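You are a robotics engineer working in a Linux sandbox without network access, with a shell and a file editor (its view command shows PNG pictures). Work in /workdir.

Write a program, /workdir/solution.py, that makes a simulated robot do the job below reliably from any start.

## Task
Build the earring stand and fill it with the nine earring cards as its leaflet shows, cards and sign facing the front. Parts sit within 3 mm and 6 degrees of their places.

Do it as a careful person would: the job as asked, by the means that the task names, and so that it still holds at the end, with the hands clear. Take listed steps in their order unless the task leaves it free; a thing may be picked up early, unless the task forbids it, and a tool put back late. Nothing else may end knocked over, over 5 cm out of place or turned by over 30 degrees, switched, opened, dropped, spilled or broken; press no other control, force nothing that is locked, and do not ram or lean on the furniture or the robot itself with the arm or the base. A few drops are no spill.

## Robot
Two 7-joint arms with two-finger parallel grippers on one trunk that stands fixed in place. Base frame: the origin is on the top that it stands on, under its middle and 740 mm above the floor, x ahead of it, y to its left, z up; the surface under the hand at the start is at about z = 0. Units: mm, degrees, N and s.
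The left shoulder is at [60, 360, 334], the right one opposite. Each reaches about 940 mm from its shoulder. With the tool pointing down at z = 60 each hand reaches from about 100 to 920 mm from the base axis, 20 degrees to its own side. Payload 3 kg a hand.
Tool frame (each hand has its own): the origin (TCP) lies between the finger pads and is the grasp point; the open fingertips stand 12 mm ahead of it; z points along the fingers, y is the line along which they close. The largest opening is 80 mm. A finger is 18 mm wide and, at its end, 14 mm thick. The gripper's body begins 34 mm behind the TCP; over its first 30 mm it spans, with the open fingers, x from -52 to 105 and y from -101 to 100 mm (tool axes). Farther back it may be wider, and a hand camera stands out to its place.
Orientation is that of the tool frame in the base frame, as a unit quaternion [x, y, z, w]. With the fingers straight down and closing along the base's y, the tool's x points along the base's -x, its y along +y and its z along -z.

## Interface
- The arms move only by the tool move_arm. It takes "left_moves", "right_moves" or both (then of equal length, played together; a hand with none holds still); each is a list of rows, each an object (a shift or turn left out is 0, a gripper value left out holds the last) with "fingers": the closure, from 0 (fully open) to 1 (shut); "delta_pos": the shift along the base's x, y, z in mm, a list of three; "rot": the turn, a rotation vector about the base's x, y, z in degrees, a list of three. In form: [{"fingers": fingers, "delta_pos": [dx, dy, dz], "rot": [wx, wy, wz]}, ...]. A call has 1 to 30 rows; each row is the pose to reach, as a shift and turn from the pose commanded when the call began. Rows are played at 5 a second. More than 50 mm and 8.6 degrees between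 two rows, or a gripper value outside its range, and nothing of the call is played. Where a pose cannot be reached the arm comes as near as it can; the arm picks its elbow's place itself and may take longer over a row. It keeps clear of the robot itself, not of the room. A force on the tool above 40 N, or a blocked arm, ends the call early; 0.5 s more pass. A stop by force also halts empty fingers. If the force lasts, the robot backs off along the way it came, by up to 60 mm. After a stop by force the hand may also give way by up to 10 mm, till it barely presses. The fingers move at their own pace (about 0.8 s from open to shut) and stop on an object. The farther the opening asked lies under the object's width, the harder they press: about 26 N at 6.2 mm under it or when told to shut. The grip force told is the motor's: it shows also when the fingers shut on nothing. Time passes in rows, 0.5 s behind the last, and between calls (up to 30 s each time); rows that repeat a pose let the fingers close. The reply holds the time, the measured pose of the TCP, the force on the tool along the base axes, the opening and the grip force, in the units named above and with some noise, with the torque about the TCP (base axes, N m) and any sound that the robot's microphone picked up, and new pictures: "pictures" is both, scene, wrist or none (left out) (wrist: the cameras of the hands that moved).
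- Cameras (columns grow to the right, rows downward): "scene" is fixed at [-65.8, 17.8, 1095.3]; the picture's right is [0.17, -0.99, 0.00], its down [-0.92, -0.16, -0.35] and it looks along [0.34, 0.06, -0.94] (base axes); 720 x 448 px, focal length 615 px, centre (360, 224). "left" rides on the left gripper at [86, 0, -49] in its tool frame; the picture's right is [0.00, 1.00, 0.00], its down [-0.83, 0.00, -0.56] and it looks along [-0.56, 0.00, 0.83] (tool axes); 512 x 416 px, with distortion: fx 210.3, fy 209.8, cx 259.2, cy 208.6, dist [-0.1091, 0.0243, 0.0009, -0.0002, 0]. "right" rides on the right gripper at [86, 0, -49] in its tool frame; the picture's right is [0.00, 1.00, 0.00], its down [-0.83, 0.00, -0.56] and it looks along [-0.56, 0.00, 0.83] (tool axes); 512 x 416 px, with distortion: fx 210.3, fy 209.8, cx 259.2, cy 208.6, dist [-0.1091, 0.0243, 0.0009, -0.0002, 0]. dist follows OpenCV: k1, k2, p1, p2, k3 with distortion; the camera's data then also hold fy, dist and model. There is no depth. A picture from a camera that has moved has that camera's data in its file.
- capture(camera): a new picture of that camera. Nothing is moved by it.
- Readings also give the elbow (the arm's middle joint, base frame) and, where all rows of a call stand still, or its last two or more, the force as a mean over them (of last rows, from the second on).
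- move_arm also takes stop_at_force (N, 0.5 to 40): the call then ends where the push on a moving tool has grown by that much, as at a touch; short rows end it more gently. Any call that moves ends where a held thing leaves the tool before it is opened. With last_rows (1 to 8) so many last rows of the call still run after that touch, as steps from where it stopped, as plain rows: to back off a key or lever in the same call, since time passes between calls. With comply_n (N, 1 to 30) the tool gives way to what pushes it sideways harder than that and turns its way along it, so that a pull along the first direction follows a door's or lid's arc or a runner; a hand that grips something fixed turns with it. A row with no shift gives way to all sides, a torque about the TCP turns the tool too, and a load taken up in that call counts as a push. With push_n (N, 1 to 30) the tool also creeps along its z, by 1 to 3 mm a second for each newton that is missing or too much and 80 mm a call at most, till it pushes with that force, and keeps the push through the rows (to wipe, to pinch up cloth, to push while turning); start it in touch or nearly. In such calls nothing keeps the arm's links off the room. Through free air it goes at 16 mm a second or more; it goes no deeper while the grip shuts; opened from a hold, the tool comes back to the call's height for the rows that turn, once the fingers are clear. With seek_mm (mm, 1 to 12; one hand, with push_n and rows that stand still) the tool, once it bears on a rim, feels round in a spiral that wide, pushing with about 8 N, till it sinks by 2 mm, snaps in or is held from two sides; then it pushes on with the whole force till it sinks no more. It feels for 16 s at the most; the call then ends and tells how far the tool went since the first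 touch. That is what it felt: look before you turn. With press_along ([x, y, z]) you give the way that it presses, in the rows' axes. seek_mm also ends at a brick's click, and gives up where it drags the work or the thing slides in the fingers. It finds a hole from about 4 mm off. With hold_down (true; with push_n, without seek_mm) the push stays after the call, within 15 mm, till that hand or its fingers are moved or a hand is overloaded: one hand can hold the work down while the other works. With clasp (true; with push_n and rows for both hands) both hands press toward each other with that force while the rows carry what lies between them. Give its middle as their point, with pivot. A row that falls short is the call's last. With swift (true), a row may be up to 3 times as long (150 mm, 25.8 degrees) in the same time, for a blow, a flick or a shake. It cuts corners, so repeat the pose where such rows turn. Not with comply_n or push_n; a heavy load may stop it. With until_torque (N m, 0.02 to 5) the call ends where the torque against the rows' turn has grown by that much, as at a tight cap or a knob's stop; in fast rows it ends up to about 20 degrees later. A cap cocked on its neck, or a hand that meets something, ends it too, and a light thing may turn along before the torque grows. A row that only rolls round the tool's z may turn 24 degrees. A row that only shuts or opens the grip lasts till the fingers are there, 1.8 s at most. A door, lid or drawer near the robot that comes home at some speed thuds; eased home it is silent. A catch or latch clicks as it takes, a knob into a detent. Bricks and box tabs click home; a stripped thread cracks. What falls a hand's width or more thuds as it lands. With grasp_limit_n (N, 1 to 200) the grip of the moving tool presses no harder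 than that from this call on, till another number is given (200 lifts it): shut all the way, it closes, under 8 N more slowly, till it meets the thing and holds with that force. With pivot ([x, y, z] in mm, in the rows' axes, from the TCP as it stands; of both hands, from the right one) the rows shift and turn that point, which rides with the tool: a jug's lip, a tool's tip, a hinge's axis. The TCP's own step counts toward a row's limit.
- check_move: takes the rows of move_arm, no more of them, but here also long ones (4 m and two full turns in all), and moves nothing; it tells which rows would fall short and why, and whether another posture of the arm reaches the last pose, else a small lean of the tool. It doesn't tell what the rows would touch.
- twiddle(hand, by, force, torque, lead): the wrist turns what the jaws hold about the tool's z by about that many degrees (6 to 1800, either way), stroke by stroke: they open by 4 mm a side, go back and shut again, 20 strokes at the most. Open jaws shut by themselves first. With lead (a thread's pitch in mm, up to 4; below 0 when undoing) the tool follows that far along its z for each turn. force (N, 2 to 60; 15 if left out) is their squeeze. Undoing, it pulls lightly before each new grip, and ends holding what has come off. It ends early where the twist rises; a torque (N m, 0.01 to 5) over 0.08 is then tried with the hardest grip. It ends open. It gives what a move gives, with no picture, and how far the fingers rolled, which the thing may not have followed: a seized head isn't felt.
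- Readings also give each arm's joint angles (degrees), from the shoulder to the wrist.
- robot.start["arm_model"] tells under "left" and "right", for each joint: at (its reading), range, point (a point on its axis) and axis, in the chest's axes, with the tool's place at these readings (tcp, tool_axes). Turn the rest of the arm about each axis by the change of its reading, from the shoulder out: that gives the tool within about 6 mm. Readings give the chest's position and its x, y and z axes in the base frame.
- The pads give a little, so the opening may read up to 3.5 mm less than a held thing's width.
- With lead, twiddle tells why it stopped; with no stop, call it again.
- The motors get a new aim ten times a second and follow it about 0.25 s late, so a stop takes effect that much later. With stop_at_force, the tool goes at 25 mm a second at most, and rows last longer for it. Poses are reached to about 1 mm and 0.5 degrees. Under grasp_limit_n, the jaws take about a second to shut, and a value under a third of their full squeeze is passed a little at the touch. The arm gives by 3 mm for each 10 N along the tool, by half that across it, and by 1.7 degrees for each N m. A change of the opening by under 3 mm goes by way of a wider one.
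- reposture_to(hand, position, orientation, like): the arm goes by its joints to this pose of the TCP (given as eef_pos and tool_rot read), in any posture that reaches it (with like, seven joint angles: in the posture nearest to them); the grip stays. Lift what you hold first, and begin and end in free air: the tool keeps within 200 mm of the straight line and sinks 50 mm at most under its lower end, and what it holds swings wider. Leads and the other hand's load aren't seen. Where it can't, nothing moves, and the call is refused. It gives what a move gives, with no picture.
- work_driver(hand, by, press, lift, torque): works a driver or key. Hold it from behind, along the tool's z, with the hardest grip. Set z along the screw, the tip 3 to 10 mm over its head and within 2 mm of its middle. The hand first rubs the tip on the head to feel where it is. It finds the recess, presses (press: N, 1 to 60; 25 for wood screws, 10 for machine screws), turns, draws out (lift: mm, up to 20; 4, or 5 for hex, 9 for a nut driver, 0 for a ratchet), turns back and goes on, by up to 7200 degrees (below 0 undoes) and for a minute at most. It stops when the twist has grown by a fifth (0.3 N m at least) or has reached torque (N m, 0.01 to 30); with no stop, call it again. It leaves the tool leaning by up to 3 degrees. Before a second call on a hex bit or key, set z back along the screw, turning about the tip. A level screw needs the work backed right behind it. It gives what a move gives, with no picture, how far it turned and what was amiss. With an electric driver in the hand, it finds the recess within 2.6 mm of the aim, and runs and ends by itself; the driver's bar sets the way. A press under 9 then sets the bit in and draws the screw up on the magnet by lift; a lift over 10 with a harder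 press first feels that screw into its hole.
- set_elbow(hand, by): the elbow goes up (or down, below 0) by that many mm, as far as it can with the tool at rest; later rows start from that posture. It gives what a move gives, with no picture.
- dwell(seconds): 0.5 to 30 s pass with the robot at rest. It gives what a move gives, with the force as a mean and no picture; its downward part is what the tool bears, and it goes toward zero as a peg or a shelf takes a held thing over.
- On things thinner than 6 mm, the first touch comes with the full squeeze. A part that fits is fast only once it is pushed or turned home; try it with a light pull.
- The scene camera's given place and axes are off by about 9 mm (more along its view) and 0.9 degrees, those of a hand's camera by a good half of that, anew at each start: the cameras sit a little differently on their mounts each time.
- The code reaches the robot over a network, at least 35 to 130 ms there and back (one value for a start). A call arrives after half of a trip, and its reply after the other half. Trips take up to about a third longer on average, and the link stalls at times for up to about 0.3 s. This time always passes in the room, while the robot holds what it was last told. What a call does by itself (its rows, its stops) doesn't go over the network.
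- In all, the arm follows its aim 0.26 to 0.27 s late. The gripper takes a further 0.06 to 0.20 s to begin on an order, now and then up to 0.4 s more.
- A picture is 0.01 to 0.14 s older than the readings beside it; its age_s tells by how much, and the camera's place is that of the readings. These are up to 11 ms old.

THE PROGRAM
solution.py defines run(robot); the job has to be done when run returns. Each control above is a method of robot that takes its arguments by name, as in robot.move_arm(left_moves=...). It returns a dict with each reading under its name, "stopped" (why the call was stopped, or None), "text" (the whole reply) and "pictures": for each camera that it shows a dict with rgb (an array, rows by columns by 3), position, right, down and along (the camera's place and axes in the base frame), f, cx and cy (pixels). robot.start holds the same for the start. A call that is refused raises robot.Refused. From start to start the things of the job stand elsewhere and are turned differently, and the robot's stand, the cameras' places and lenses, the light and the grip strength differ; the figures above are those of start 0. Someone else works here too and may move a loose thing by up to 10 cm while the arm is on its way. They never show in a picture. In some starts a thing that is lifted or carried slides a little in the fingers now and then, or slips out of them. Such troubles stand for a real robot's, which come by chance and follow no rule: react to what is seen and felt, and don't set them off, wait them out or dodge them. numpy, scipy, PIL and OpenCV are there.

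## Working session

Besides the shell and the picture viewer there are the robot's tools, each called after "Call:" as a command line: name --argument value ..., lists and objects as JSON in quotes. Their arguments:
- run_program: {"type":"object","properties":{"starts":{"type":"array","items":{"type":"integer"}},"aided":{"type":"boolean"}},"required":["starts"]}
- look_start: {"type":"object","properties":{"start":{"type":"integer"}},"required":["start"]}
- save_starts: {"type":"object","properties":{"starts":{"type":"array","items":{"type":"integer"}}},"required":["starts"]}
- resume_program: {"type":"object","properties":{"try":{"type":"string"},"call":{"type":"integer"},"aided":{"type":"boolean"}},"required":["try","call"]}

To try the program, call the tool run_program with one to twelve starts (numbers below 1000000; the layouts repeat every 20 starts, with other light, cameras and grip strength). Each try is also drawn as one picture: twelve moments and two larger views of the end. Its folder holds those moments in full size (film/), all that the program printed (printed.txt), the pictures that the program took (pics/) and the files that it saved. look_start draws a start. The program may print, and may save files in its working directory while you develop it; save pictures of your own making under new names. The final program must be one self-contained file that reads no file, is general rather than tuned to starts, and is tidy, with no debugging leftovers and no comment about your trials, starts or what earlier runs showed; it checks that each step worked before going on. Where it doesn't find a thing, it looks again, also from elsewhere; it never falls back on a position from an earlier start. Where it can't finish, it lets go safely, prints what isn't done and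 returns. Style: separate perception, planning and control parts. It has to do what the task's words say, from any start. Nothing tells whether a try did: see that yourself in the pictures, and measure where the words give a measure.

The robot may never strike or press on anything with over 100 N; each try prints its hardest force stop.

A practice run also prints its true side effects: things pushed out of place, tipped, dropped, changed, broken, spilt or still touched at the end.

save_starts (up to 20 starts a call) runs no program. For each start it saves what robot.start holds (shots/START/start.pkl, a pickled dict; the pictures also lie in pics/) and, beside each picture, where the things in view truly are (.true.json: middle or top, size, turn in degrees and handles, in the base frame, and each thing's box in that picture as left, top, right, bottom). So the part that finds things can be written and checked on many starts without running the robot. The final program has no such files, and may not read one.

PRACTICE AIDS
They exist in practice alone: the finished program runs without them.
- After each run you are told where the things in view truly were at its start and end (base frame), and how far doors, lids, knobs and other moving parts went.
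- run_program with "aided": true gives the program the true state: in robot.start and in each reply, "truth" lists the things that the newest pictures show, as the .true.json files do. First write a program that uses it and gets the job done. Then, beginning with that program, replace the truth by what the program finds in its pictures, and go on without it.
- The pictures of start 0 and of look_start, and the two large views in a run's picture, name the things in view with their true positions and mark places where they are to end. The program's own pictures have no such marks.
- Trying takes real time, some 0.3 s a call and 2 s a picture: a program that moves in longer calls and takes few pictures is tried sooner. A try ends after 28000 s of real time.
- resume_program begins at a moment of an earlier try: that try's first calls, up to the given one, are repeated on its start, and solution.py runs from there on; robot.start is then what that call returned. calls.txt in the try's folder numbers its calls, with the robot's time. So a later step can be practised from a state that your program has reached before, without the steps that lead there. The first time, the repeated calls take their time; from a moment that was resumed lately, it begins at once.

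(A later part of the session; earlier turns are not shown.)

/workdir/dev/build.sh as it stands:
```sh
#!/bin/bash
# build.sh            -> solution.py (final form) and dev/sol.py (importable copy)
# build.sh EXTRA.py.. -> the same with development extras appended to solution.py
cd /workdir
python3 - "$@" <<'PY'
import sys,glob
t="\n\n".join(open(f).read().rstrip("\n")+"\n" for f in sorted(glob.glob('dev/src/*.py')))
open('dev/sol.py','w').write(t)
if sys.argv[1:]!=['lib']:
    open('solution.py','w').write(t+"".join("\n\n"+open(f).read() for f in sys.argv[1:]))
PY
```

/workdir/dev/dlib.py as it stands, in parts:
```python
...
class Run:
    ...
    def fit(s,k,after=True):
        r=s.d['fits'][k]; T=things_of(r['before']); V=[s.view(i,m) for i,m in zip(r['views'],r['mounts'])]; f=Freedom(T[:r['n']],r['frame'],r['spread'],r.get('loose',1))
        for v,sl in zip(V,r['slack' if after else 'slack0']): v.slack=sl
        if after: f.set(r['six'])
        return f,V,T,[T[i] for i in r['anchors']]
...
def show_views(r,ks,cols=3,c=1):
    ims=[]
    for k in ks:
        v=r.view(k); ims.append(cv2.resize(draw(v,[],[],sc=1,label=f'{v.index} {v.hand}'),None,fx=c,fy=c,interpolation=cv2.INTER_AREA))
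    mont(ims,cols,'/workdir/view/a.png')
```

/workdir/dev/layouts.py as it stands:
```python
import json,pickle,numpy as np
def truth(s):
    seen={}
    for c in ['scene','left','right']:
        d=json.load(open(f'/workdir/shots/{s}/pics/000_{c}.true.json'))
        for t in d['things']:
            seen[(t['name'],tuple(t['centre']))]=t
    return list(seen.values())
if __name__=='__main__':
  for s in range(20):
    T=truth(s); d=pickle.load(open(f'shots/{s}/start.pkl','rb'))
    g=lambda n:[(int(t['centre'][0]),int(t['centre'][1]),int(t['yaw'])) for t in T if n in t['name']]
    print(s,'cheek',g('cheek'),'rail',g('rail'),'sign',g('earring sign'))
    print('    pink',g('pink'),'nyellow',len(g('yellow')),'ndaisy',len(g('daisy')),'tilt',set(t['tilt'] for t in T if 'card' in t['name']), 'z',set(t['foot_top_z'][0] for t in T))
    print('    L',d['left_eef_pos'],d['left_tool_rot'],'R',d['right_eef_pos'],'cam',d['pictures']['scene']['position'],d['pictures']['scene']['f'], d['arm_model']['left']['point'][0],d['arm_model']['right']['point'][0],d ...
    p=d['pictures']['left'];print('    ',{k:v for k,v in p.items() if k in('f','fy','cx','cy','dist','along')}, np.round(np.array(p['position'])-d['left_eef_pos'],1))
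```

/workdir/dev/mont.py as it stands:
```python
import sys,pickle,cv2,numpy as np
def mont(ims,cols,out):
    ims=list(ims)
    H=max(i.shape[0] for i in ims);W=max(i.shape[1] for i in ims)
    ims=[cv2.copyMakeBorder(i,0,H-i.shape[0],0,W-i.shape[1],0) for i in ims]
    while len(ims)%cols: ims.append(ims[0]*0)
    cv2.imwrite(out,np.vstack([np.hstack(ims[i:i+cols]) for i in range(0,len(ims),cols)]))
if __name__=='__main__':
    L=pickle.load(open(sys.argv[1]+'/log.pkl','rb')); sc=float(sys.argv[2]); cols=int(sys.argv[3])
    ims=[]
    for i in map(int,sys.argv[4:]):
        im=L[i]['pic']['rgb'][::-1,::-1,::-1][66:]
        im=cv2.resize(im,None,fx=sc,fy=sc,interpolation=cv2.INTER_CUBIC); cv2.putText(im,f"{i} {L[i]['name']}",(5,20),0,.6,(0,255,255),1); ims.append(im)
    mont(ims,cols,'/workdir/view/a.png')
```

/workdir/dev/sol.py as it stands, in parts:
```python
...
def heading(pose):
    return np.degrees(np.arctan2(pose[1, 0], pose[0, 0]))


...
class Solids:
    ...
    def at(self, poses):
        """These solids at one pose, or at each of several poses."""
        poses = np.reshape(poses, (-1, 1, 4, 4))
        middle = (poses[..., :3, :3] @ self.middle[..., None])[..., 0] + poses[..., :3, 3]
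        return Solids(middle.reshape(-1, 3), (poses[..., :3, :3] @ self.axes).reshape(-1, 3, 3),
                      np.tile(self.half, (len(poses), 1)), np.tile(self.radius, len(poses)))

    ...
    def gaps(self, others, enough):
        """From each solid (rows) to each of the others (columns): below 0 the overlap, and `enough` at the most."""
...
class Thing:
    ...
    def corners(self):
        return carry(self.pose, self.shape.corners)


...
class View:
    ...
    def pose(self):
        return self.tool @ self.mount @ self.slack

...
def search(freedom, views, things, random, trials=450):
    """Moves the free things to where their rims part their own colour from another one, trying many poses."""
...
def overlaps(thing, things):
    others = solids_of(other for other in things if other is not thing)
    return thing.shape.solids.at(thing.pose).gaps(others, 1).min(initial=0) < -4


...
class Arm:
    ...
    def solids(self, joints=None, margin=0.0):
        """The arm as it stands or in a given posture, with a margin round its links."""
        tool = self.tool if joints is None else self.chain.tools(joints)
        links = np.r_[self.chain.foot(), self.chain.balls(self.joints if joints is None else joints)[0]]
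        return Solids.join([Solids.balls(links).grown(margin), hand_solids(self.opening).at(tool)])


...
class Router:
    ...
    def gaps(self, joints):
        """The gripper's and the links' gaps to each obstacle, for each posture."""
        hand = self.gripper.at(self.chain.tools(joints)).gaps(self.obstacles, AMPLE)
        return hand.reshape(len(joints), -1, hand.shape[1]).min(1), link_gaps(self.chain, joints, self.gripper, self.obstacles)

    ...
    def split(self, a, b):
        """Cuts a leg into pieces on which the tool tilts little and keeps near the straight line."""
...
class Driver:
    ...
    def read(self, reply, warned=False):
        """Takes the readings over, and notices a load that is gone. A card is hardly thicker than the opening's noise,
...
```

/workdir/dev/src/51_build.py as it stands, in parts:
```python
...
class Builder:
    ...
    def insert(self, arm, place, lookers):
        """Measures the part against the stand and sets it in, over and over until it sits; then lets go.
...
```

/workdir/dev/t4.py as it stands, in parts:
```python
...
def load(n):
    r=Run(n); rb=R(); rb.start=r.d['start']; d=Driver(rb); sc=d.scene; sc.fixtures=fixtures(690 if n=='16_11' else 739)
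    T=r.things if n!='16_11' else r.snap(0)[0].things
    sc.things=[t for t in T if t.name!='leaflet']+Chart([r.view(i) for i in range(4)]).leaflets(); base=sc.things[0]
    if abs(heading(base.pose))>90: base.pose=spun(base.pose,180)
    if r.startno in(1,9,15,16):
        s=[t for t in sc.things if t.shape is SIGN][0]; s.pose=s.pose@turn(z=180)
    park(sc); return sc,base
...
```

```bash
cd /workdir; cat dev/x_debug.py dev/x_job.py; cat dev/dlib.py
```

```text
import os,re,pickle,time,traceback
np.set_printoptions(suppress=True,precision=2,linewidth=200)
DBG=dict(views=[],fits=[],marks=[],truth=[]); _out=open('dbg.txt','w')
def P(*a): print(re.sub(r'\[ ','[',re.sub(' +',' ',' '.join(map(str,a)))),file=_out,flush=True)
def _shape(s):
    for k,v in {**globals(),**CARDS}.items():
        if v is s: return k
    return tuple(np.c_[s.low,s.high].ravel())
def _things(T): return [(t.name,_shape(t.shape),t.pose.copy()) for t in T]
def snap(tag):
    sc=DBG.get('scene')
    if not sc: return
    ix=lambda t: sc.things.index(t) if t in sc.things else None
    DBG.setdefault('snaps',[]).append(dict(tag=tag,things=_things(sc.things),carriers=[ix(t.carrier) for t in sc.things],fixtures=vars(sc.fixtures),place=DBG.get('place'),
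        parts=[ix(p.part) for p in itertools.chain(*getattr(DBG.get('builder'),'steps',[]))],
        arms={h:dict(mount=a.mount.copy(),tool=a.tool,aim=a.aim,joints=a.joints,opening=a.opening,load=ix(a.load),grip=a.grip,grasp=a.grasp and vars(a.grasp)) for h,a in sc.arms.items()}))
    return len(DBG['snaps'])-1
class _Robot:
    def __init__(s,r): s.r=r; s.start=r.start; s.Refused=r.Refused; s.n=0; s.t=0; s.last=r.start
    def __getattr__(s,k):
        def f(**kw):
            s.n+=1; rec=dict(n=s.n,k=k,kw=kw,before={h:s.last[h+'_joint angles'] for h in HANDS},snap=len(DBG.get('snaps',[]))-1); DBG.setdefault('calls',[]).append(rec)
            try: rep=getattr(s.r,k)(**kw)
            except s.r.Refused as e: P('REFUSED',s.n,k,str(e)[:200],kw.get('hand'),s.last.get(kw.get('hand','')+'_joint angles'),np.round(kw.get('like',0),1).tolist()); raise
            s.t=rep.get('t',s.t); s.last={**s.last,**rep}
            rec.update(after={h:s.last[h+'_joint angles'] for h in HANDS},t=s.t,stopped=rep.get('stopped'),short=re.findall('arm would meet [^;]*',rep['text']))
            if k=='reposture_to' and not rep['stopped'] and DBG.get('scene') and np.abs(np.diff(DBG['scene'].arms[kw['hand']].chain.balls(np.array([kw['like'],rec['after'][kw['hand']]])),axis=0)).max()>25: P('NOTE unlike',s.n,np.round(kw['like']),np.round(rec['after'][kw['hand']]))
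            if rep.get('stopped') and 'as much as was asked' not in rep['stopped']: P('STOPPED',s.n,k,rep['stopped'][:200])
            odd=[l for l in rep['text'].splitlines() if not l.startswith(('left_','right_','chest','t:','stopped','left joints allow','stops so far','right joints allow','head pan')) and k!='capture']
            if odd: P('TEXT',s.n,k,' | '.join(odd)[:200])
            if k=='capture' and 'truth' in rep: DBG['truth'].append((len(DBG['views']),rep['truth']))
            return rep
        return f
_look=Driver.look
def look(s,arm):
    v=_look(s,arm); v.index=len(DBG['views']); v.hand=arm.hand
    DBG['views'].append(dict(hand=arm.hand,call=s.robot.n,pic={k:x for k,x in v.picture.items() if k!='rgb'},tool=v.tool,cover=vars(v.cover))); DBG['scene']=s.scene
    return v
Driver.look=look
_locate=locate
def locate(freedom,views,things,anchors=(),*m,**k):
    T=list(dict.fromkeys([*freedom.things,*things,*anchors]))
    rec=dict(before=_things(T),n=len(freedom.things),frame=freedom.frame,spread=freedom.spread,loose=freedom.loose,views=[v.index for v in views],anchors=[T.index(a) for a in anchors],mounts=[v.mount.copy() for v in views],slack0=[v.slack for v in views])
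    a=_locate(freedom,views,things,anchors,*m,**k)
    rec.update(six=freedom.six,slack=[v.slack for v in views],agreed=a); DBG['fits'].append(rec)
    P(f'   fit{len(DBG["fits"])-1}',freedom.things[0].name,rec['views'],freedom.six,'agree %.2f doubt %.2f'%(a,freedom.doubt()))
    return a
def wrap(owner,name,show):
    f=getattr(owner,name) if owner else globals()[name]
    def g(*a,**k):
        r=f(*a,**k); show(r,*a,**k); return r
    setattr(owner,name,g) if owner else globals().__setitem__(name,g)
def debugged(main):
    def run(robot):
        r=_Robot(robot)
        try: main(r)
        except Exception as e: P('CRASH',traceback.format_exc()); print('CRASH',repr(e))
        finally:
            snap('end'); sc=DBG.pop('scene',None); DBG.pop('builder',None)
            if sc: DBG.update(things=_things(sc.things),mounts={h:a.mount for h,a in sc.arms.items()},start={k:v for k,v in robot.start.items() if k!='pictures'})
            P('END cpu %.0f s, %d views, %d calls, t %.0f'%(time.process_time(),len(DBG['views']),r.n,r.t))
            pickle.dump(DBG,open('dbg.pkl','wb'))
    return run
def _pre(owner,name,show):
    f=getattr(owner,name)
    def g(*a,**k):
        show(*a,**k)
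        try: return f(*a,**k)
        except Trouble as e:
            if not hasattr(e,'told'): e.told=1; P('TROUBLE in',name,e,'snap',snap('trouble'))
            raise
    setattr(owner,name,g)
def _g(g): return 'grasp %s %s w%g r%g'%(g.pose[:3,3],g.pose[:3,2],g.width,g.rock)
def _at(s): return 'call %d t %.0f snap %s'%(s.driver.robot.n,s.driver.robot.t,snap('at'))
_pre(Builder,'fill',lambda s,p:p.part or (DBG.update(place=p.name,builder=s),P('==',p.name,_at(s))))
_pre(Builder,'advance',lambda *a:0)
_pre(Builder,'inspect',lambda s:P('== inspect',_at(s)))
_pre(Builder,'fetch',lambda s,t,a,g,r:P(' FETCH',t.name,t.pose[:3,3],a.hand,_g(g),'cost %.1f'%r.cost,r.postures[1].round(),_at(s)))
_pre(Builder,'hand_over',lambda s,a,g,gi,ta:P(' HANDOVER from',a.hand,_g(g),'at',gi.tools[1][:3,3],'cost %.1f %.1f'%(gi.cost,ta.cost),_at(s)))
_pre(Builder,'deliver',lambda s,a,p,r:P(' DELIVER',a.hand,len(r.tools),'cost %.1f'%r.cost,r.postures[1].round(),_at(s)))
_pre(Builder,'set_down',lambda s,a:P('NOTE set_down',a.hand,_at(s)))
_pre(Survey,'find_moved',lambda s,t:P('NOTE find_moved',t.name,t.middle,_at(s)))
_pre(Survey,'find_fallen',lambda s,t,*a:P('NOTE find_fallen',t.name,t.middle,_at(s)))
wrap(Survey,'find_fallen',lambda r,s,t,*a:P('NOTE found',t.name,t.middle.round(1),'x',t.pose[:3,0],'z',t.pose[:3,2],_at(s)))
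wrap(Survey,'find_moved',lambda r,s,t,*a:P('NOTE found',t.name,t.middle.round(1),round(heading(t.pose))))
wrap(Builder,'lower',lambda r,s,a,p,o:P(' LOWER',r,'h %.1f'%(inverse(p.seat())@a.load.pose)[2,3]))
wrap(Place,'holds',lambda r,s,t:P(' holds' if r else 'NOTE not seated',six_of(inverse(s.seat())@t.pose@s.turn_of(t))))
_flip=settle_flip
def settle_flip(t,views,things):
    b=t.pose; ev=np.array([marking_evidence(t,b@f,views,things) for f in (shift(),*t.shape.flips)]); r=_flip(t,views,things)
    if len(ev)>1: P('   flips' if np.allclose(b,t.pose) else 'NOTE flipped',t.name,[v.index for v in views][-4:],ev,'open'*len(t.open_flips))
    return r
def _glide(r,s,arm,goal,pace=12,guard=None,**k):
    if guard: P('  glide',s.robot.n,arm.hand[0],'TOUCH' if r else '','togo',(goal-arm.tool)[:3,3],'off',(arm.tool-arm.aim)[:3,3],six_of(arm.tool@inverse(arm.aim))[3:],'F',s.robot.last[arm.hand+'_wrist_force'],'w',arm.opening)
wrap(Driver,'glide',_glide)
wrap(Driver,'grip',lambda r,s,arm,p,g:P('  grip',arm.opening,'F',s.robot.last[arm.hand+'_wrist_force'],s.robot.last[arm.hand+'_torque']))
wrap(Router,'route',lambda r,s: r is None and P('  NOROUTE',s.ends[0].round(),s.ends[1].round().tolist(),'snap',snap('noroute')))
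wrap(Driver,'aim_camera',lambda r,s,arm,*a,**k: r or P('  NOVIEW',arm.hand,'snap',snap('noview')))
wrap(Driver,'feel_slope',lambda r,s,arm:P('  FEEL',r))
_pre(Builder,'examine',lambda s,a,p:np.any(p[:6]!=SHOWING[:6]) or P('NOTE examine',a.hand,_at(s)))
wrap(Driver,'rest',lambda r,s,*a:[P('  meanF',a.hand[0],a.force) for a in s.scene.arms.values() if length(a.force)>1.2])
run=debugged(run)
def _true(r,s,t,*a):
    T=[x for x in (DBG['truth'][-1][1] if DBG['truth'] else []) if all(w in x['name'] for w in t.name.split())]
    if T: x=min(T,key=lambda x:length(t.middle-x['centre'])); P('NOTE truly',x['centre'],x['yaw'],x['tilt'],'off %.0f'%length(t.middle-x['centre']))
wrap(Survey,'find_fallen',_true)
wrap(Driver,'feel_seat',lambda r,s,arm:r or P('NOTE no seat felt',arm.force))
_pre(Survey,'look_over',lambda s,*a:P('NOTE look_over',_at(s)))
_pre(Builder,'straighten',lambda s,p,t,a,r:P('NOTE straighten',p.name,a.hand,'cost %.1f'%r.cost,_at(s)))
_pre(Builder,'drag',lambda s,t,a,r:P('NOTE drag',t.name,t.middle.round(),a.hand,r.tools[1][:3,2],'by',(r.tools[-2]-r.tools[1])[:2,3].round(),'cost %.1f'%r.cost,_at(s)))
wrap(Driver,'wipe',lambda r,s,arm,*a:P('  wiped to',arm.tool[:3,3],'F',arm.force))
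import os; os.environ['OMP_NUM_THREADS']=os.environ['OPENBLAS_NUM_THREADS']='1'
import sys,pickle,json,time,glob
sys.path.insert(0,'/workdir/dev')
import sol
from sol import *
from mont import mont
from layouts import truth
np.set_printoptions(suppress=True,precision=2,linewidth=200)
def leaflet_places(b): return list(itertools.chain(*leaflet_steps(b)))
def true_things(T):
    out=[]
    for t in T:
        n=t['name']; yaw=t['yaw']+90
        if 'cheek' in n: sh=CHEEK
        elif 'post' in n: sh=POST
        elif 'rail' in n: sh=RAIL
        elif 'earring sign' in n: sh=SIGN
        elif 'earring card' in n: sh=CARDS[[k for k in CARDS if k in n][0]]
        elif 'stand base' in n: sh=BASE
        elif 'parts block' in n: sh=HOLDER
        elif 'card block' in n: sh=RACK
        else: continue
        out.append(Thing(n,sh,shift(*t['centre'])@turn(z=yaw)@turn(y=-t['tilt'] if 'earring card' in n else 0)@shift(*-sh.middle)))
    return out
def views_of(run):
    L=pickle.load(open(f'/workdir/runs/{run}/log.pkl','rb')); M={h:GIVEN_MOUNT.copy() for h in HANDS}; V=[]
    for e in L:
        p=e['pic'];h=e['hand']
        ax=Rotation.from_matrix(np.transpose([p[k] for k in('right','down','along')])).as_matrix()
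        if 'read' in e:
            r=e['read'];o=OTHER[h]
            tool=pose_of(r[h+'_eef_pos'],ax@GIVEN_MOUNT[:3,:3].T); ot=pose_of(r[o+'_eef_pos'],Rotation.from_quat(r[o+'_tool_rot']).as_matrix())
            cover=Solids.join([Solids.join([HAND,finger_solids(r[h+'_width'])]).at(tool),hand_solids(r[o+'_width']).at(ot)])
        else: tool=pose_of(e['eef'][:3,3],ax@GIVEN_MOUNT[:3,:3].T); cover=Solids(**e['cover'])
        V.append(View(p,tool,M[h],cover)); V[-1].hand=h; V[-1].name=e['name']
    return V,M
def draw(view,subjects,things,sc=2,crop=True,pad=25,label=''):
    im=cv2.resize(np.clip(view.picture['rgb'][...,::-1]*(150/np.exp(view.table_colour[1])),0,255).astype('u1'),None,fx=sc,fy=sc,interpolation=cv2.INTER_CUBIC); P=[]
    for t in subjects:
        l=Outline(t,view,things)
        if not len(l.point): continue
        l.measure(2.); m=l.misses(); P+=list(l.pixel)
        for p,w,e in zip(l.pixel,l.worth,m):
            c=(0,255,0) if w>.3 and abs(e)<.7 else (0,255,255) if w>.3 and abs(e)<1.3 else (0,0,255)
            q=np.round((p+.5)*sc-.5).astype(int); im[q[1],q[0]]=c
            if sc>=2: im[q[1]:q[1]+2,q[0]:q[0]+2]=c
    if crop and P:
        lo=np.maximum((np.min(P,0)-pad)*sc,0).astype(int);hi=((np.max(P,0)+pad)*sc).astype(int); im=im[lo[1]:hi[1],lo[0]:hi[0]]
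    if view.pose[2,1]>0: im=im[::-1,::-1]
    im=im.copy(); cv2.putText(im,label,(3,14),0,.5,(0,255,255),1)
    return im
FLAT=lambda a,b:(a,a,0,0,0,b)
def face_rows(t,v,T):
    l=Outline(t,v,T)
    if not len(l.point): return []
    l.measure(2.); e=t.shape.edges; rows=[]; m=l.misses()
    for i in np.flatnonzero(l.worth>.5):
        k=np.flatnonzero((length(e.point-l.local[0][i])<1e-6))[0]; r={}
        for n in e.normals[k]:
            a=np.abs(n).argmax()
            key=('xyz'[a]+'+-'[int(n[a]<0)],round(e.point[k][a],2)) if abs(n[a])>.9999 and t.shape is not POST or a==2 else ('r',0)
            r[key]=r.get(key,0)+(dot(n,l.local[2][i])*l.scale[i])*(np.sign(n[a]) if key[0]!='r' else .5 if t.shape is POST else 1)
        rows.append((r,m[i]))
    return rows
def faces(rows):
    keys=sorted({k for r,_ in rows for k in r}); A=np.array([[r.get(k,0) for k in keys] for r,_ in rows]); b=np.array([m for _,m in rows]); x=np.zeros(len(keys))
    for c in(2,1,.5,.5):
        w=1/(1+((b-A@x)/c)**2); H=(A.T*w)@A+np.eye(len(keys))*.3; x=np.linalg.solve(H,(A.T*w)@b)
    sd=np.sqrt(np.diag(np.linalg.inv(H)))
    print('  '.join(f'{k[0]}{k[1]:g}>{k[1]+d:.2f}' for k,d,s in zip(keys,x,sd) if s<.5))
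def shape_of(k): return Shape('white',[k]) if isinstance(k,tuple) else CARDS[k] if k in CARDS else getattr(sol,k)
def things_of(L): return [Thing(n,shape_of(k),p.copy()) for n,k,p in L]
class Run:
    def __init__(s,n):
        s.dir='/workdir/runs/%03d_start%d'%tuple(map(int,n.split('_'))); s.d=pickle.load(open(s.dir+'/dbg.pkl','rb')); s.startno=int(s.dir.split('start')[1])
        s.pics=sorted((f for f in glob.glob(s.dir+'/pics/*.png') if '/000_' not in f),key=lambda f:int(os.path.basename(f).split('_')[0]))
        s.pics=s.pics[-len(s.d['views']):]; s.mounts=s.d['mounts']; s.things=things_of(s.d['things'])
    @functools.cache
    def tc(s,h):
        f=glob.glob(s.dir+f'/pics/000_{h}.png') or [s.pics[next(i for i,e in enumerate(s.d['views']) if e['hand']==h)]]
        return table_colour_in(dict(rgb=cv2.imread(f[0])[...,::-1]))
    def view(s,i,mount=None):
        e=s.d['views'][i]; v=View(dict(e['pic'],rgb=cv2.imread(s.pics[i])[...,::-1].copy()),e['tool'],s.mounts[e['hand']] if mount is None else mount,Solids(**e['cover']),s.tc(e['hand'])); v.hand=e['hand']; v.index=i%len(s.pics); return v
    def fit(s,k,after=True):
        r=s.d['fits'][k]; T=things_of(r['before']); V=[s.view(i,m) for i,m in zip(r['views'],r['mounts'])]; f=Freedom(T[:r['n']],r['frame'],r['spread'],r.get('loose',1))
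        for v,sl in zip(V,r['slack' if after else 'slack0']): v.slack=sl
        if after: f.set(r['six'])
        return f,V,T,[T[i] for i in r['anchors']]
    def snap(s,k):
        class R: start=s.d['start']
        e=s.d['snaps'][k]; d=Driver(R); sc=d.scene; sc.things=things_of(e['things']); sc.fixtures=Solids(**e['fixtures'])
        g=lambda i:None if i is None else sc.things[i]
        for t,c in zip(sc.things,e['carriers']): t.carrier=g(c)
        for h,a in e['arms'].items(): vars(sc.arms[h]).update(a,load=g(a['load']),grasp=a['grasp'] and Grasp(**a['grasp']))
        places=leaflet_places(sc.things[0]) if sc.things else []
        for p,i in zip(places,e['parts']): p.part=g(i)
        return sc,places,next((p for p in places if p.name==e['place']),None)
def show_fits(r,ks,cols=4,W=400,H=330,after=True):
    ims=[]
    for k in ks:
        f,V,T,A=r.fit(k,after)
        for v in V:
            im=draw(v,f.things,T,sc=3,pad=30); c=min(W/im.shape[1],H/im.shape[0]); im=cv2.resize(im,None,fx=c,fy=c,interpolation=cv2.INTER_AREA)
            cv2.putText(im,f'{k}/{v.index}',(3,14),0,.5,(0,255,255),1); ims.append(im)
    mont(ims,cols,'/workdir/view/a.png')
def show_views(r,ks,cols=3,c=1):
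    ims=[]
    for k in ks:
        v=r.view(k); ims.append(cv2.resize(draw(v,[],[],sc=1,label=f'{v.index} {v.hand}'),None,fx=c,fy=c,interpolation=cv2.INTER_AREA))
    mont(ims,cols,'/workdir/view/a.png')
```

```bash
cd /workdir; dev/py - <<'E'
import glob,re,collections,pickle,numpy as np
C=collections.defaultdict(collections.Counter)
for f in glob.glob('runs/04[256]_start*/dbg.txt'):
    cur=None
    for l in open(f):
        m=re.search(r' w([\d.]+) r',l)
        if m and ('FETCH' in l or 'HANDOVER' in l): cur=m[1]
        if l.startswith(' grip'): C[cur][float(l.split()[1])]+=1
for k,c in C.items(): print(k,sorted(c.items()))
d=pickle.load(open('runs/046_start134/dbg.pkl','rb'))
cs=d['calls']; T=[]
for a,b in zip(cs,cs[1:]):
    rows=b['kw'].get('left_moves') or b['kw'].get('right_moves')
    if rows and rows[0].get('fingers')==1: T.append((b['n'],round(b['t']-a['t'],1),b['stopped']))
print(T)
E
```

```text
6 [(5.1, 1), (5.3, 5), (5.4, 12), (5.5, 17), (5.6, 17), (5.7, 9), (5.8, 9), (5.9, 5)]
18 [(17.0, 1), (17.2, 7), (17.3, 8), (17.4, 11), (17.5, 19), (17.6, 17), (17.7, 17), (17.8, 16), (17.9, 10), (18.0, 7), (18.1, 1)]
1.5 [(0.7, 3), (0.8, 4), (0.9, 7), (1.0, 11), (1.1, 48), (1.2, 51), (1.3, 58), (1.4, 71), (1.5, 49), (1.6, 30), (1.7, 13), (1.8, 2)]
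12 [(10.9, 3), (11.0, 4), (11.1, 7), (11.2, 16), (11.3, 6), (11.4, 17), (11.5, 6), (11.6, 5), (11.7, 2)]
22 [(21.5, 4), (21.6, 3), (21.7, 4), (21.8, 11), (21.9, 10), (22.0, 1), (22.1, 1), (22.3, 1)]
50 [(49.2, 4), (49.3, 1), (49.4, 3), (49.5, 3), (49.6, 1), (49.7, 1), (49.8, 3), (50.1, 1)]
41.2 [(40.1, 1), (40.4, 3), (40.6, 3), (40.7, 2), (40.8, 2), (40.9, 3), (41.0, 1), (41.1, 1)]
52 [(51.4, 1)]
66 [(65.3, 1)]
19 [(18.3, 1), (18.4, 1)]
36 [(36.0, 1)]
[(114, 1.4, None), (172, 1.4, None), (206, 1.4, None), (248, 1.4, None), (289, 1.5, None), (326, 1.4, None), (367, 1.2, None), (421, 1.4, None), (499, 1.4, None), (538, 1.4, None), (589, 2.0, None), (687, 1.4, None), (734, 1.2, None), (788, 1.2, None), (821, 1.2, None), (878, 1.2, None), (929, 1.2, None), (969, 1.4, None), (1002, 1.5, None), (1094, 1.2, None), (1129, 1.4, None), (1173, 1.4, None)]
```

```bash
cd /workdir; grep -n -E "TROUBLE|NOTE|FETCH|HANDOVER" runs/046_start132/dbg.txt | head -30 | cut -c1-230; cat dev/src/22_find.py | sed -n 150,255p
```

```text
52: FETCH cheek [220.18 218.18 6. ] right grasp [-14. 0. 74.] [0.14 0. -0.99] w6 r0 cost 3.1 [50. 34. 26. 116. -39. 36. 101.] call 99 t 144 snap 1
57: HANDOVER from right grasp [47. 0. 101.] [-0.71 0. -0.71] w6 r0 at [426.82 -29.29 295.57] cost 0.4 0.8 call 113 t 179 snap 2
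59: HANDOVER from right grasp [47. 0. 101.] [-0.71 0. -0.71] w6 r0 at [423.9 -29.12 299.84] cost 0.1 0.7 call 124 t 196 snap 3
68:TROUBLE in deliver the cheek slipped out of the fingers snap 5
69:NOTE find_fallen cheek [422.11 396.79 79.73] call 154 t 245 snap 6
83:TROUBLE in find_fallen the cheek is not to be found snap 7
84:NOTE find_fallen cheek [422.11 396.79 79.73] call 198 t 314 snap 8
92:NOTE found cheek [491.1 389.8 3. ] x [0.85 -0.52 -0. ] z [0.52 0.85 0. ] call 233 t 374 snap 9
93:NOTE not seated [138.56 -188.71 -3.07 -87.47 24.65 -24.62]
94: FETCH cheek [218.02 261.88 6. ] right grasp [32. 0. 105.] [0.14 0. -0.99] w6 r0 cost 1.1 [47. 38. 30. 104. -37. 45. 95.] call 233 t 374 snap 10
99: HANDOVER from right grasp [-51. 0. 32.] [1. 0. 0.] w6 r0 at [421.32 -55.06 305.46] cost 0.9 0.9 call 247 t 401 snap 11
105: HANDOVER from left grasp [51. 0. 65.] [-1. 0. 0.] w6 r0 at [509. 52.18 242.23] cost 1.8 1.7 call 272 t 440 snap 12
111: HANDOVER from right grasp [32. 0. 105.] [-0.14 0. -0.99] w6 r0 at [423.02 -21.6 396.16] cost 0.5 0.6 call 310 t 493 snap 13
127:NOTE drag cheek [491. 390. 3.] left [0. 0. -1.] by [0. -40.] cost 0.2 call 371 t 583 snap 16
130:NOTE find_fallen cheek [491.14 349.85 3. ] call 384 t 620 snap 17
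134:NOTE found cheek [491.9 349.8 3. ] x [0.85 -0.52 0. ] z [0.52 0.85 -0. ] call 421 t 677 snap 18
135:NOTE not seated [139.12 -34.79 -2.87 -87.69 24.63 -24.73]
136: FETCH cheek [460.57 298.67 3.13] left grasp [43. -8. 101.] [0. 0.98 0.17] w41.2 r0 cost 1.9 [23. 31. -18. 139. 5. 7. 61.] call 421 t 677 snap 19
140:TROUBLE in fetch the fingers met something over the cheek snap 20
141:NOTE look_over call 430 t 696 snap 21
149:NOTE find_fallen cheek [492.02 348.98 2.98] call 447 t 718 snap 22
153:NOTE found cheek [491.9 349.9 3.1] x [0.85 -0.52 0. ] z [0.52 0.85 -0. ] call 486 t 779 snap 23
154:NOTE not seated [139.86 -35.43 -2.76 -87.64 24.61 -24.67]
155: FETCH cheek [460.6 298.72 3.24] left grasp [43. -8. 101.] [0. 1. 0.] w41.2 r0 cost 2.3 [6. 29. -5. 136. 10. 15. 51.] call 486 t 779 snap 24
160: HANDOVER from left grasp [-51. 0. 32.] [1. 0. 0.] w6 r0 at [297.6 48.47 225.96] cost 1.2 1.6 call 496 t 800 snap 25
166: HANDOVER from right grasp [32. 0. 105.] [-0.28 0. -0.96] w6 r0 at [328.95 -55.19 307.34] cost 0.8 0.9 call 526 t 846 snap 26
172:NOTE examine left call 552 t 885 snap 27
185: FETCH rail [347.78 148.83 0. ] right grasp [0. -40. 17.5] [0. 0. -1.] w18 r0 cost 0.4 [51. 39. 6. 114. -8. 28. -109.] call 605 t 959 snap 31
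204: FETCH rail [308.01 68.56 0. ] right grasp [0. 20. 17.5] [0. -0.14 -0.99] w18 r0 cost 0.5 [50. 31. 7. 130. 6. 25. 43.] call 657 t 1045 snap 34
223: FETCH rail [303.27 -16.25 0. ] left grasp [0. 0. 17.5] [0. 0.14 -0.99] w18 r0 cost 1.1 [46. 25. 10. 141. 7. 19. -135.] call 706 t 1125 snap 37


def calibrate(base, views, mounts):
    """Finds how the cameras sit on the hands, and where the base is, from views of the base."""
    agreeing = []
    for view in best_views(views, carry(base.pose, BASE.inner), len(views)):
        seen = replace(base)
        freedom = Freedom([seen], seen.pose, (9, 9, 7, 0.4, 0.4, 1.5))
        if locate(freedom, [view], []) > 0.6 and freedom.doubt() < 6:
            view.slack = view.slack @ inverse(view.pose) @ base.pose @ inverse(seen.pose) @ view.pose
            agreeing.append(view)
        else:
            view.slack = shift()
    refine([Freedom([base], base.pose, on_table(20, 5))], agreeing, [], mounts=mounts)
    base.open_flips = BASE.flips
    settle_flip(base, agreeing, [])


def traces(chart, material, things, fixed):
    """A function that rates rows of points: how well all the chart's views show the material there, rather than
    what lies behind, and how near the chart's middle they are. A view in which a point is hidden has no say."""
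    backdrops = [("table", Solids.boxes([])), (None, fixed)]
    for thing in things:
        shape = thing.shape
        backdrops += [(None if shape is LEAFLET else shape.material, shape.solids.at(thing.pose).grown(1)),
                      (None, Solids.join([shape.trim, shape.hollows]).at(thing.pose).grown(1.2))]
    cells, layers = chart.grid.reshape(-1, 3) + 0.1 * Z, []
    for view in chart.views:
        eye, tones = view.pose[:3, 3], view.tones(chart.grid).reshape(-1, 3)
        shares = np.array([solids.free_shares(eye, cells) for _, solids in backdrops])
        likenesses = {other: likeness(tones, other) for other in MATERIALS}
        usual = np.choose(shares.argmin(0), [likenesses.get(other, 1.0) for other, _ in backdrops])
        say = view.shows(cells, Solids.boxes([])) * (likenesses[material] * (1 - 0.75 * usual) - 0.2)
        layers.append((eye, np.float32(np.c_[say, eye[2] * (1 - shares.min(0))]).reshape(*chart.grid.shape[:2], 2)))

    def seen_from(eye, layer, points):
        shadows = eye + (points - eye) * eye[2] / np.maximum(eye[2] - points[..., 2:], 1)
        seen = cv2.remap(layer, np.float32((shadows - cells[0])[..., 1::-1] / chart.CELL), None, cv2.INTER_LINEAR)
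        return seen[..., 0] * (points[..., 2] > seen[..., 1] - 2)

    def rating(points):
        astray = length(points - cells.mean(0)) / length(cells[0] - cells.mean(0))
        return np.mean([seen_from(eye, layer, points) for eye, layer in layers], axis=0) - 0.6 * astray ** 2

    return rating


def likely_poses(part, chart, things, fixed, climbers=60, trials=50):
    """Yields poses at which a part may have come to rest, the likeliest first. They are drawn at random round
    the points with the most traces, most of them with one face down, and bettered in ever smaller steps."""
    shape, rating, random = part.shape, traces(chart, part.shape.material, things, fixed), np.random.default_rng(0)
    skin = shape.edges.point - shape.edges.normals.sum(1) * np.minimum(shape.size / 2, 2.5)
    probes = np.r_[random.choice(skin, 30), shape.inner[:18]] - shape.middle
    middles = random.choice(chart.grid.reshape(-1, 3), (300, 300)) + random.exponential(40, (300, 300, 1)) * Z
    middles = random.choice(middles.reshape(-1, 3)[np.argsort(-rating(middles).ravel())[:100]], (climbers, trials))
    turns = (Rotation.from_rotvec(random.uniform(0, 7, (climbers * trials, 1)) * Z)
             * Rotation.create_group("O")[random.integers(24, size=climbers * trials)])
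    for step in np.geomspace(24, 1.5, 20):
        points = probes @ turns.as_matrix().transpose(0, 2, 1) + middles.reshape(-1, 1, 3)
        score = rating(points).mean(1).reshape(climbers, trials)
        best = (np.arange(climbers) * trials + score.argmax(1))[np.argsort(-score.max(1))]
        noise = random.normal(0, step, (climbers, trials, 6)) * np.linspace(0, 1.3, trials)[:, None]
        middles = middles.reshape(-1, 1, 3)[best] + noise[..., :3] / 2
        turns = Rotation.from_rotvec(noise[..., 3:].reshape(-1, 3), degrees=True) * turns[np.repeat(best, trials)]
    for middle, rotation in zip(middles[:, 0], turns[::trials].as_matrix()):
        yield pose_of(middle, rotation) @ shift(*-shape.middle)


def anyhow(part):
    """The freedom of a fallen part: it is least well known along its length, and in its turn about that."""
    size = part.shape.size
    turns = 250 / (size.sum() - size)
    return Freedom([part], part.pose @ shift(*part.shape.middle), np.r_[2 + size / 15, 1 + turns])


def rolled_level(pose):
    """The pose turned about its own z until its y is level."""
    return pose @ turn(z=np.degrees(np.arctan2(pose[2, 1], pose[2, 0])))


def fits_near(part, pose, views, things):
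    """Yields (agreement, pose) for the good fits of the part near that pose and near its look-alikes.
    Only a part that stands on edge may reach into another thing, which then has a slot there."""
    part.pose = pose
    for flip in (shift(), *part.shape.near_flips):
        part.pose = part.pose @ flip
        agreed = locate(anyhow(part), views, things, widenings=(0, 1, 2))
        if agreed < FOUND:
            return
        on_edge = abs(part.pose[2, part.shape.size.argmin()]) < 0.3
        if part.corners[:, 2].min() > -4 and (on_edge or not overlaps(part, things)):
            yield agreed, part.pose


def best_fits(part, poses, views, things, most=5):
    """Fits the part at each of the poses that differ. Returns the poses of the good fits, the best first."""
    fits, tried, before, shape = [], [], part.pose, part.shape
    for pose in poses:
        twins = (other @ flip for other in tried for flip in (shift(), *shape.flips))
        if all(length(carry(pose - twin, shape.corners)).max() > 15 for twin in twins):
            tried.append(pose)
            fits = sorted([*fits, *fits_near(part, pose, views, things)], key=lambda fit: -fit[0])
            if len(tried) == most or fits and fits[0][0] > 0.85:
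                break
    part.pose = before
    return [pose for _, pose in fits]
```

```bash
cd /workdir; sed -n 68,92p runs/046_start132/dbg.txt | cut -c1-200; grep -n "def overlaps" -A8 dev/src/*.py; dev/build.sh lib; dev/py - <<'E'
import sys; sys.path.insert(0,'dev')
from dlib import *
import re
r=Run('46_132')
L=open(r.dir+'/dbg.txt').read().splitlines()[68:91]
for l in L:
    m=re.match(r' *fit(\d+)',l)
    if m:
        f,V,T,A=r.fit(int(m[1])); p=f.things[0]
        print(m[1],round(r.d['fits'][int(m[1])]['agreed'],2),p.middle,'zmin',p.corners[:,2].min().round(1),'normal',p.pose[:3,1],'ov',overlaps(p,T))
E
```

```text
TROUBLE in deliver the cheek slipped out of the fingers snap 5
NOTE find_fallen cheek [422.11 396.79 79.73] call 154 t 245 snap 6
 fit50 cheek [24, 25, 26, 27] [0. 0. 0. 0. 0. 0.] agree 0.31 doubt 1.16
 fit51 cheek [24, 25, 26, 27] [0. 0. 0. 0. 0. 0.] agree 0.11 doubt 0.88
 fit52 cheek [24, 25, 26, 27] [7.94 6.11 12.26 -10.06 -6.6 -0.69] agree 0.94 doubt 0.96
 fit53 cheek [24, 25, 26, 27] [-2.31 -0.85 -1.85 2.97 -0.46 0.54] agree 0.55 doubt 1.51
 fit54 cheek [24, 25, 26, 27] [0. 0. 0. 0. 0. 0.] agree 0.54 doubt 1.55
 fit55 cheek [24, 25, 26, 27] [0. 0. 0. 0. 0. 0.] agree 0.52 doubt 1.68
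 fit56 cheek [24, 25, 26, 27, 28, 29, 30, 31] [0. 0. 0. 0. 0. 0.] agree 0.29 doubt 0.85
 fit57 cheek [24, 25, 26, 27, 28, 29, 30, 31] [0. 0. 0. 0. 0. 0.] agree 0.09 doubt 0.86
 fit58 cheek [24, 25, 26, 27, 28, 29, 30, 31] [-1.02 -1.94 0.53 1.11 -0.14 -1.02] agree 0.93 doubt 0.76
 fit59 cheek [24, 25, 26, 27, 28, 29, 30, 31] [-2.61 -0.43 -2.26 2.36 -0.76 1.38] agree 0.59 doubt 1.15
 fit60 cheek [24, 25, 26, 27, 28, 29, 30, 31] [0. 0. 0. 0. 0. 0.] agree 0.55 doubt 1.17
 fit61 cheek [24, 25, 26, 27, 28, 29, 30, 31] [3.32 0.74 -1.79 3.59 -3.77 2.6 ] agree 0.58 doubt 1.24
 fit62 cheek [24, 25, 26, 27, 28, 29, 30, 31] [-2.88 0.87 -4.28 3.05 -0.33 0.2 ] agree 0.93 doubt 0.77
TROUBLE in find_fallen the cheek is not to be found snap 7
NOTE find_fallen cheek [422.11 396.79 79.73] call 198 t 314 snap 8
 fit63 cheek [32, 33, 34, 35] [0. 0. 0. 0. 0. 0.] agree 0.31 doubt 1.06
 fit64 cheek [32, 33, 34, 35] [0. 0. 0. 0. 0. 0.] agree 0.11 doubt 1.12
 fit65 cheek [32, 33, 34, 35] [0.04 -0.55 0.2 0.85 0.16 -0.27] agree 0.90 doubt 0.85
 fit66 cheek [32, 33, 34, 35] [0. 0. 0. 0. 0. 0.] agree 0.54 doubt 1.29
 fit67 cheek [32, 33, 34, 35] [1.58 -3.9 2.7 6.02 -2.53 5. ] agree 0.57 doubt 1.32
 fit68 cheek [32, 33, 34, 35] [-2.14 -0.75 -4.21 2.65 -1.64 2.07] agree 0.90 doubt 0.94
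 fit69 cheek [36, 37, 38, 32, 33, 34, 35] [-1.47 -0.31 -0.3 -0.04 0.22 -1.66] agree 0.90 doubt 0.50
NOTE found cheek [491.1 389.8 3. ] x [0.85 -0.52 -0. ] z [0.52 0.85 0. ] call 233 t 374 snap 9
dev/src/22_find.py:131:def overlaps(thing, things):
dev/src/22_find.py-132-    others = solids_of(other for other in things if other is not thing)
dev/src/22_find.py-133-    return thing.shape.solids.at(thing.pose).gaps(others, 1).min(initial=0) < -4
dev/src/22_find.py-134-
dev/src/22_find.py-135-
dev/src/22_find.py-136-def find(build, spots, views, things, yaws=(0,), most=6):
dev/src/22_find.py-137-    """Builds a group of things at each spot in turn. Returns the first that the pictures bear out, or []."""
dev/src/22_find.py-138-    for spot in itertools.islice(spots, most):
dev/src/22_find.py-139-        results = []
50 0.31 [422.11 396.79  79.73] zmin 0.0 normal [-0.25  0.96  0.13] ov True
51 0.11 [321.45 527.58  66.  ] zmin 6.0 normal [0. 1. 0.] ov True
52 0.94 [491.54 389.89   2.9 ] zmin -0.8 normal [-0.    0.01 -1.  ] ov True
53 0.55 [494.32 390.91   2.05] zmin -4.0 normal [-0.04  0.03  1.  ] ov True
54 0.54 [492.61 381.45  10.68] zmin -5.5 normal [ 0.17 -0.1   0.98] ov True
55 0.52 [495.77 389.19   3.89] zmin -5.2 normal [ 0.07 -0.03  1.  ] ov True
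56 0.29 [422.11 396.79  79.73] zmin 0.0 normal [-0.25  0.96  0.13] ov True
57 0.09 [321.45 527.58  66.  ] zmin 6.0 normal [0. 1. 0.] ov True
58 0.93 [491.46 390.07   2.47] zmin -0.7 normal [-0.  0. -1.] ov True
59 0.59 [494.75 391.12   2.04] zmin -4.7 normal [-0.02  0.04  1.  ] ov True
60 0.55 [496.86 392.75   8.27] zmin -6.7 normal [ 0.06 -0.13  0.99] ov True
61 0.58 [496.2  392.25   3.19] zmin -3.3 normal [0.03 0.05 1.  ] ov True
62 0.93 [491.47 390.1    2.54] zmin -0.6 normal [-0.  0. -1.] ov True
63 0.31 [422.11 396.79  79.73] zmin 0.0 normal [-0.25  0.96  0.13] ov True
64 0.11 [321.45 527.58  66.  ] zmin 6.0 normal [0. 1. 0.] ov True
65 0.9 [491.33 389.99   2.44] zmin -0.8 normal [-0.  0. -1.] ov True
66 0.54 [491.33 389.99   2.44] zmin -0.8 normal [ 0. -0.  1.] ov True
67 0.57 [496.61 391.69   1.72] zmin -4.6 normal [0.02 0.04 1.  ] ov True
68 0.9 [492.54 389.35   2.64] zmin -2.3 normal [-0.02  0.02 -1.  ] ov False
69 0.9 [491.14 389.85   2.99] zmin -0.1 normal [-0.  0. -1.] ov True
```

```bash
cd /workdir; grep -n "LEAFLET" dev/src/*.py | cut -c1-220; grep -n "overlaps" dev/src/*.py | cut -c1-160; dev/py - <<'E'
import sys; sys.path.insert(0,'dev')
from dlib import *
r=Run('46_132')
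f,V,T,A=r.fit(69); p=f.things[0]
for t in T[1:]:
    g=p.shape.solids.at(p.pose).gaps(t.shape.solids.at(t.pose),1).min(0)
    if g.min()<1: print(t.name,t.pose[:3,3],heading(t.pose),g)
show_views(r,[32,33,36,37],cols=2)
E
```

```text
dev/src/10_shapes.py:133:LEAFLET = Shape("white", [(-2, 150, -227, 227, 0, 315)])
dev/src/10_shapes.py:134:LEAFLET_LEAN = 28
dev/src/22_find.py:75:        half, limit = LEAFLET.high[1] - 12, self.far_edge() - 90
dev/src/22_find.py:83:        return [Thing("leaflet", LEAFLET, frame @ turn(y=LEAFLET_LEAN))
dev/src/22_find.py:174:        backdrops += [(None if shape is LEAFLET else shape.material, shape.solids.at(thing.pose).grown(1)),
dev/src/33_places.py:2:LEAFLET_ROWS = (("hoop", "drop", "hoop"), ("daisy", "hoop", "daisy"), ("drop", "daisy", "drop"))
dev/src/33_places.py:93:            for rail, kinds, leans in zip(rails[::-1], LEAFLET_ROWS, CARD_LEANS)]
dev/src/50_survey.py:142:            if not thing.carrier and thing is not without and thing.shape is not LEAFLET:
dev/src/22_find.py:131:def overlaps(thing, things):
dev/src/22_find.py:147:        if agreed > CERTAIN or agreed > FOUND and not overlaps(group[0], things):
dev/src/22_find.py:240:        if part.corners[:, 2].min() > -4 and (on_edge or not overlaps(part, things)):
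dev/src/34_transfers.py:196:        return not overlaps(moved, things) and any(Relay(replace(self.scene, things=things), moved, self.place).fetches())
leaflet [522. 653.   0.] -1.9999999999999996 [-4.16]
```

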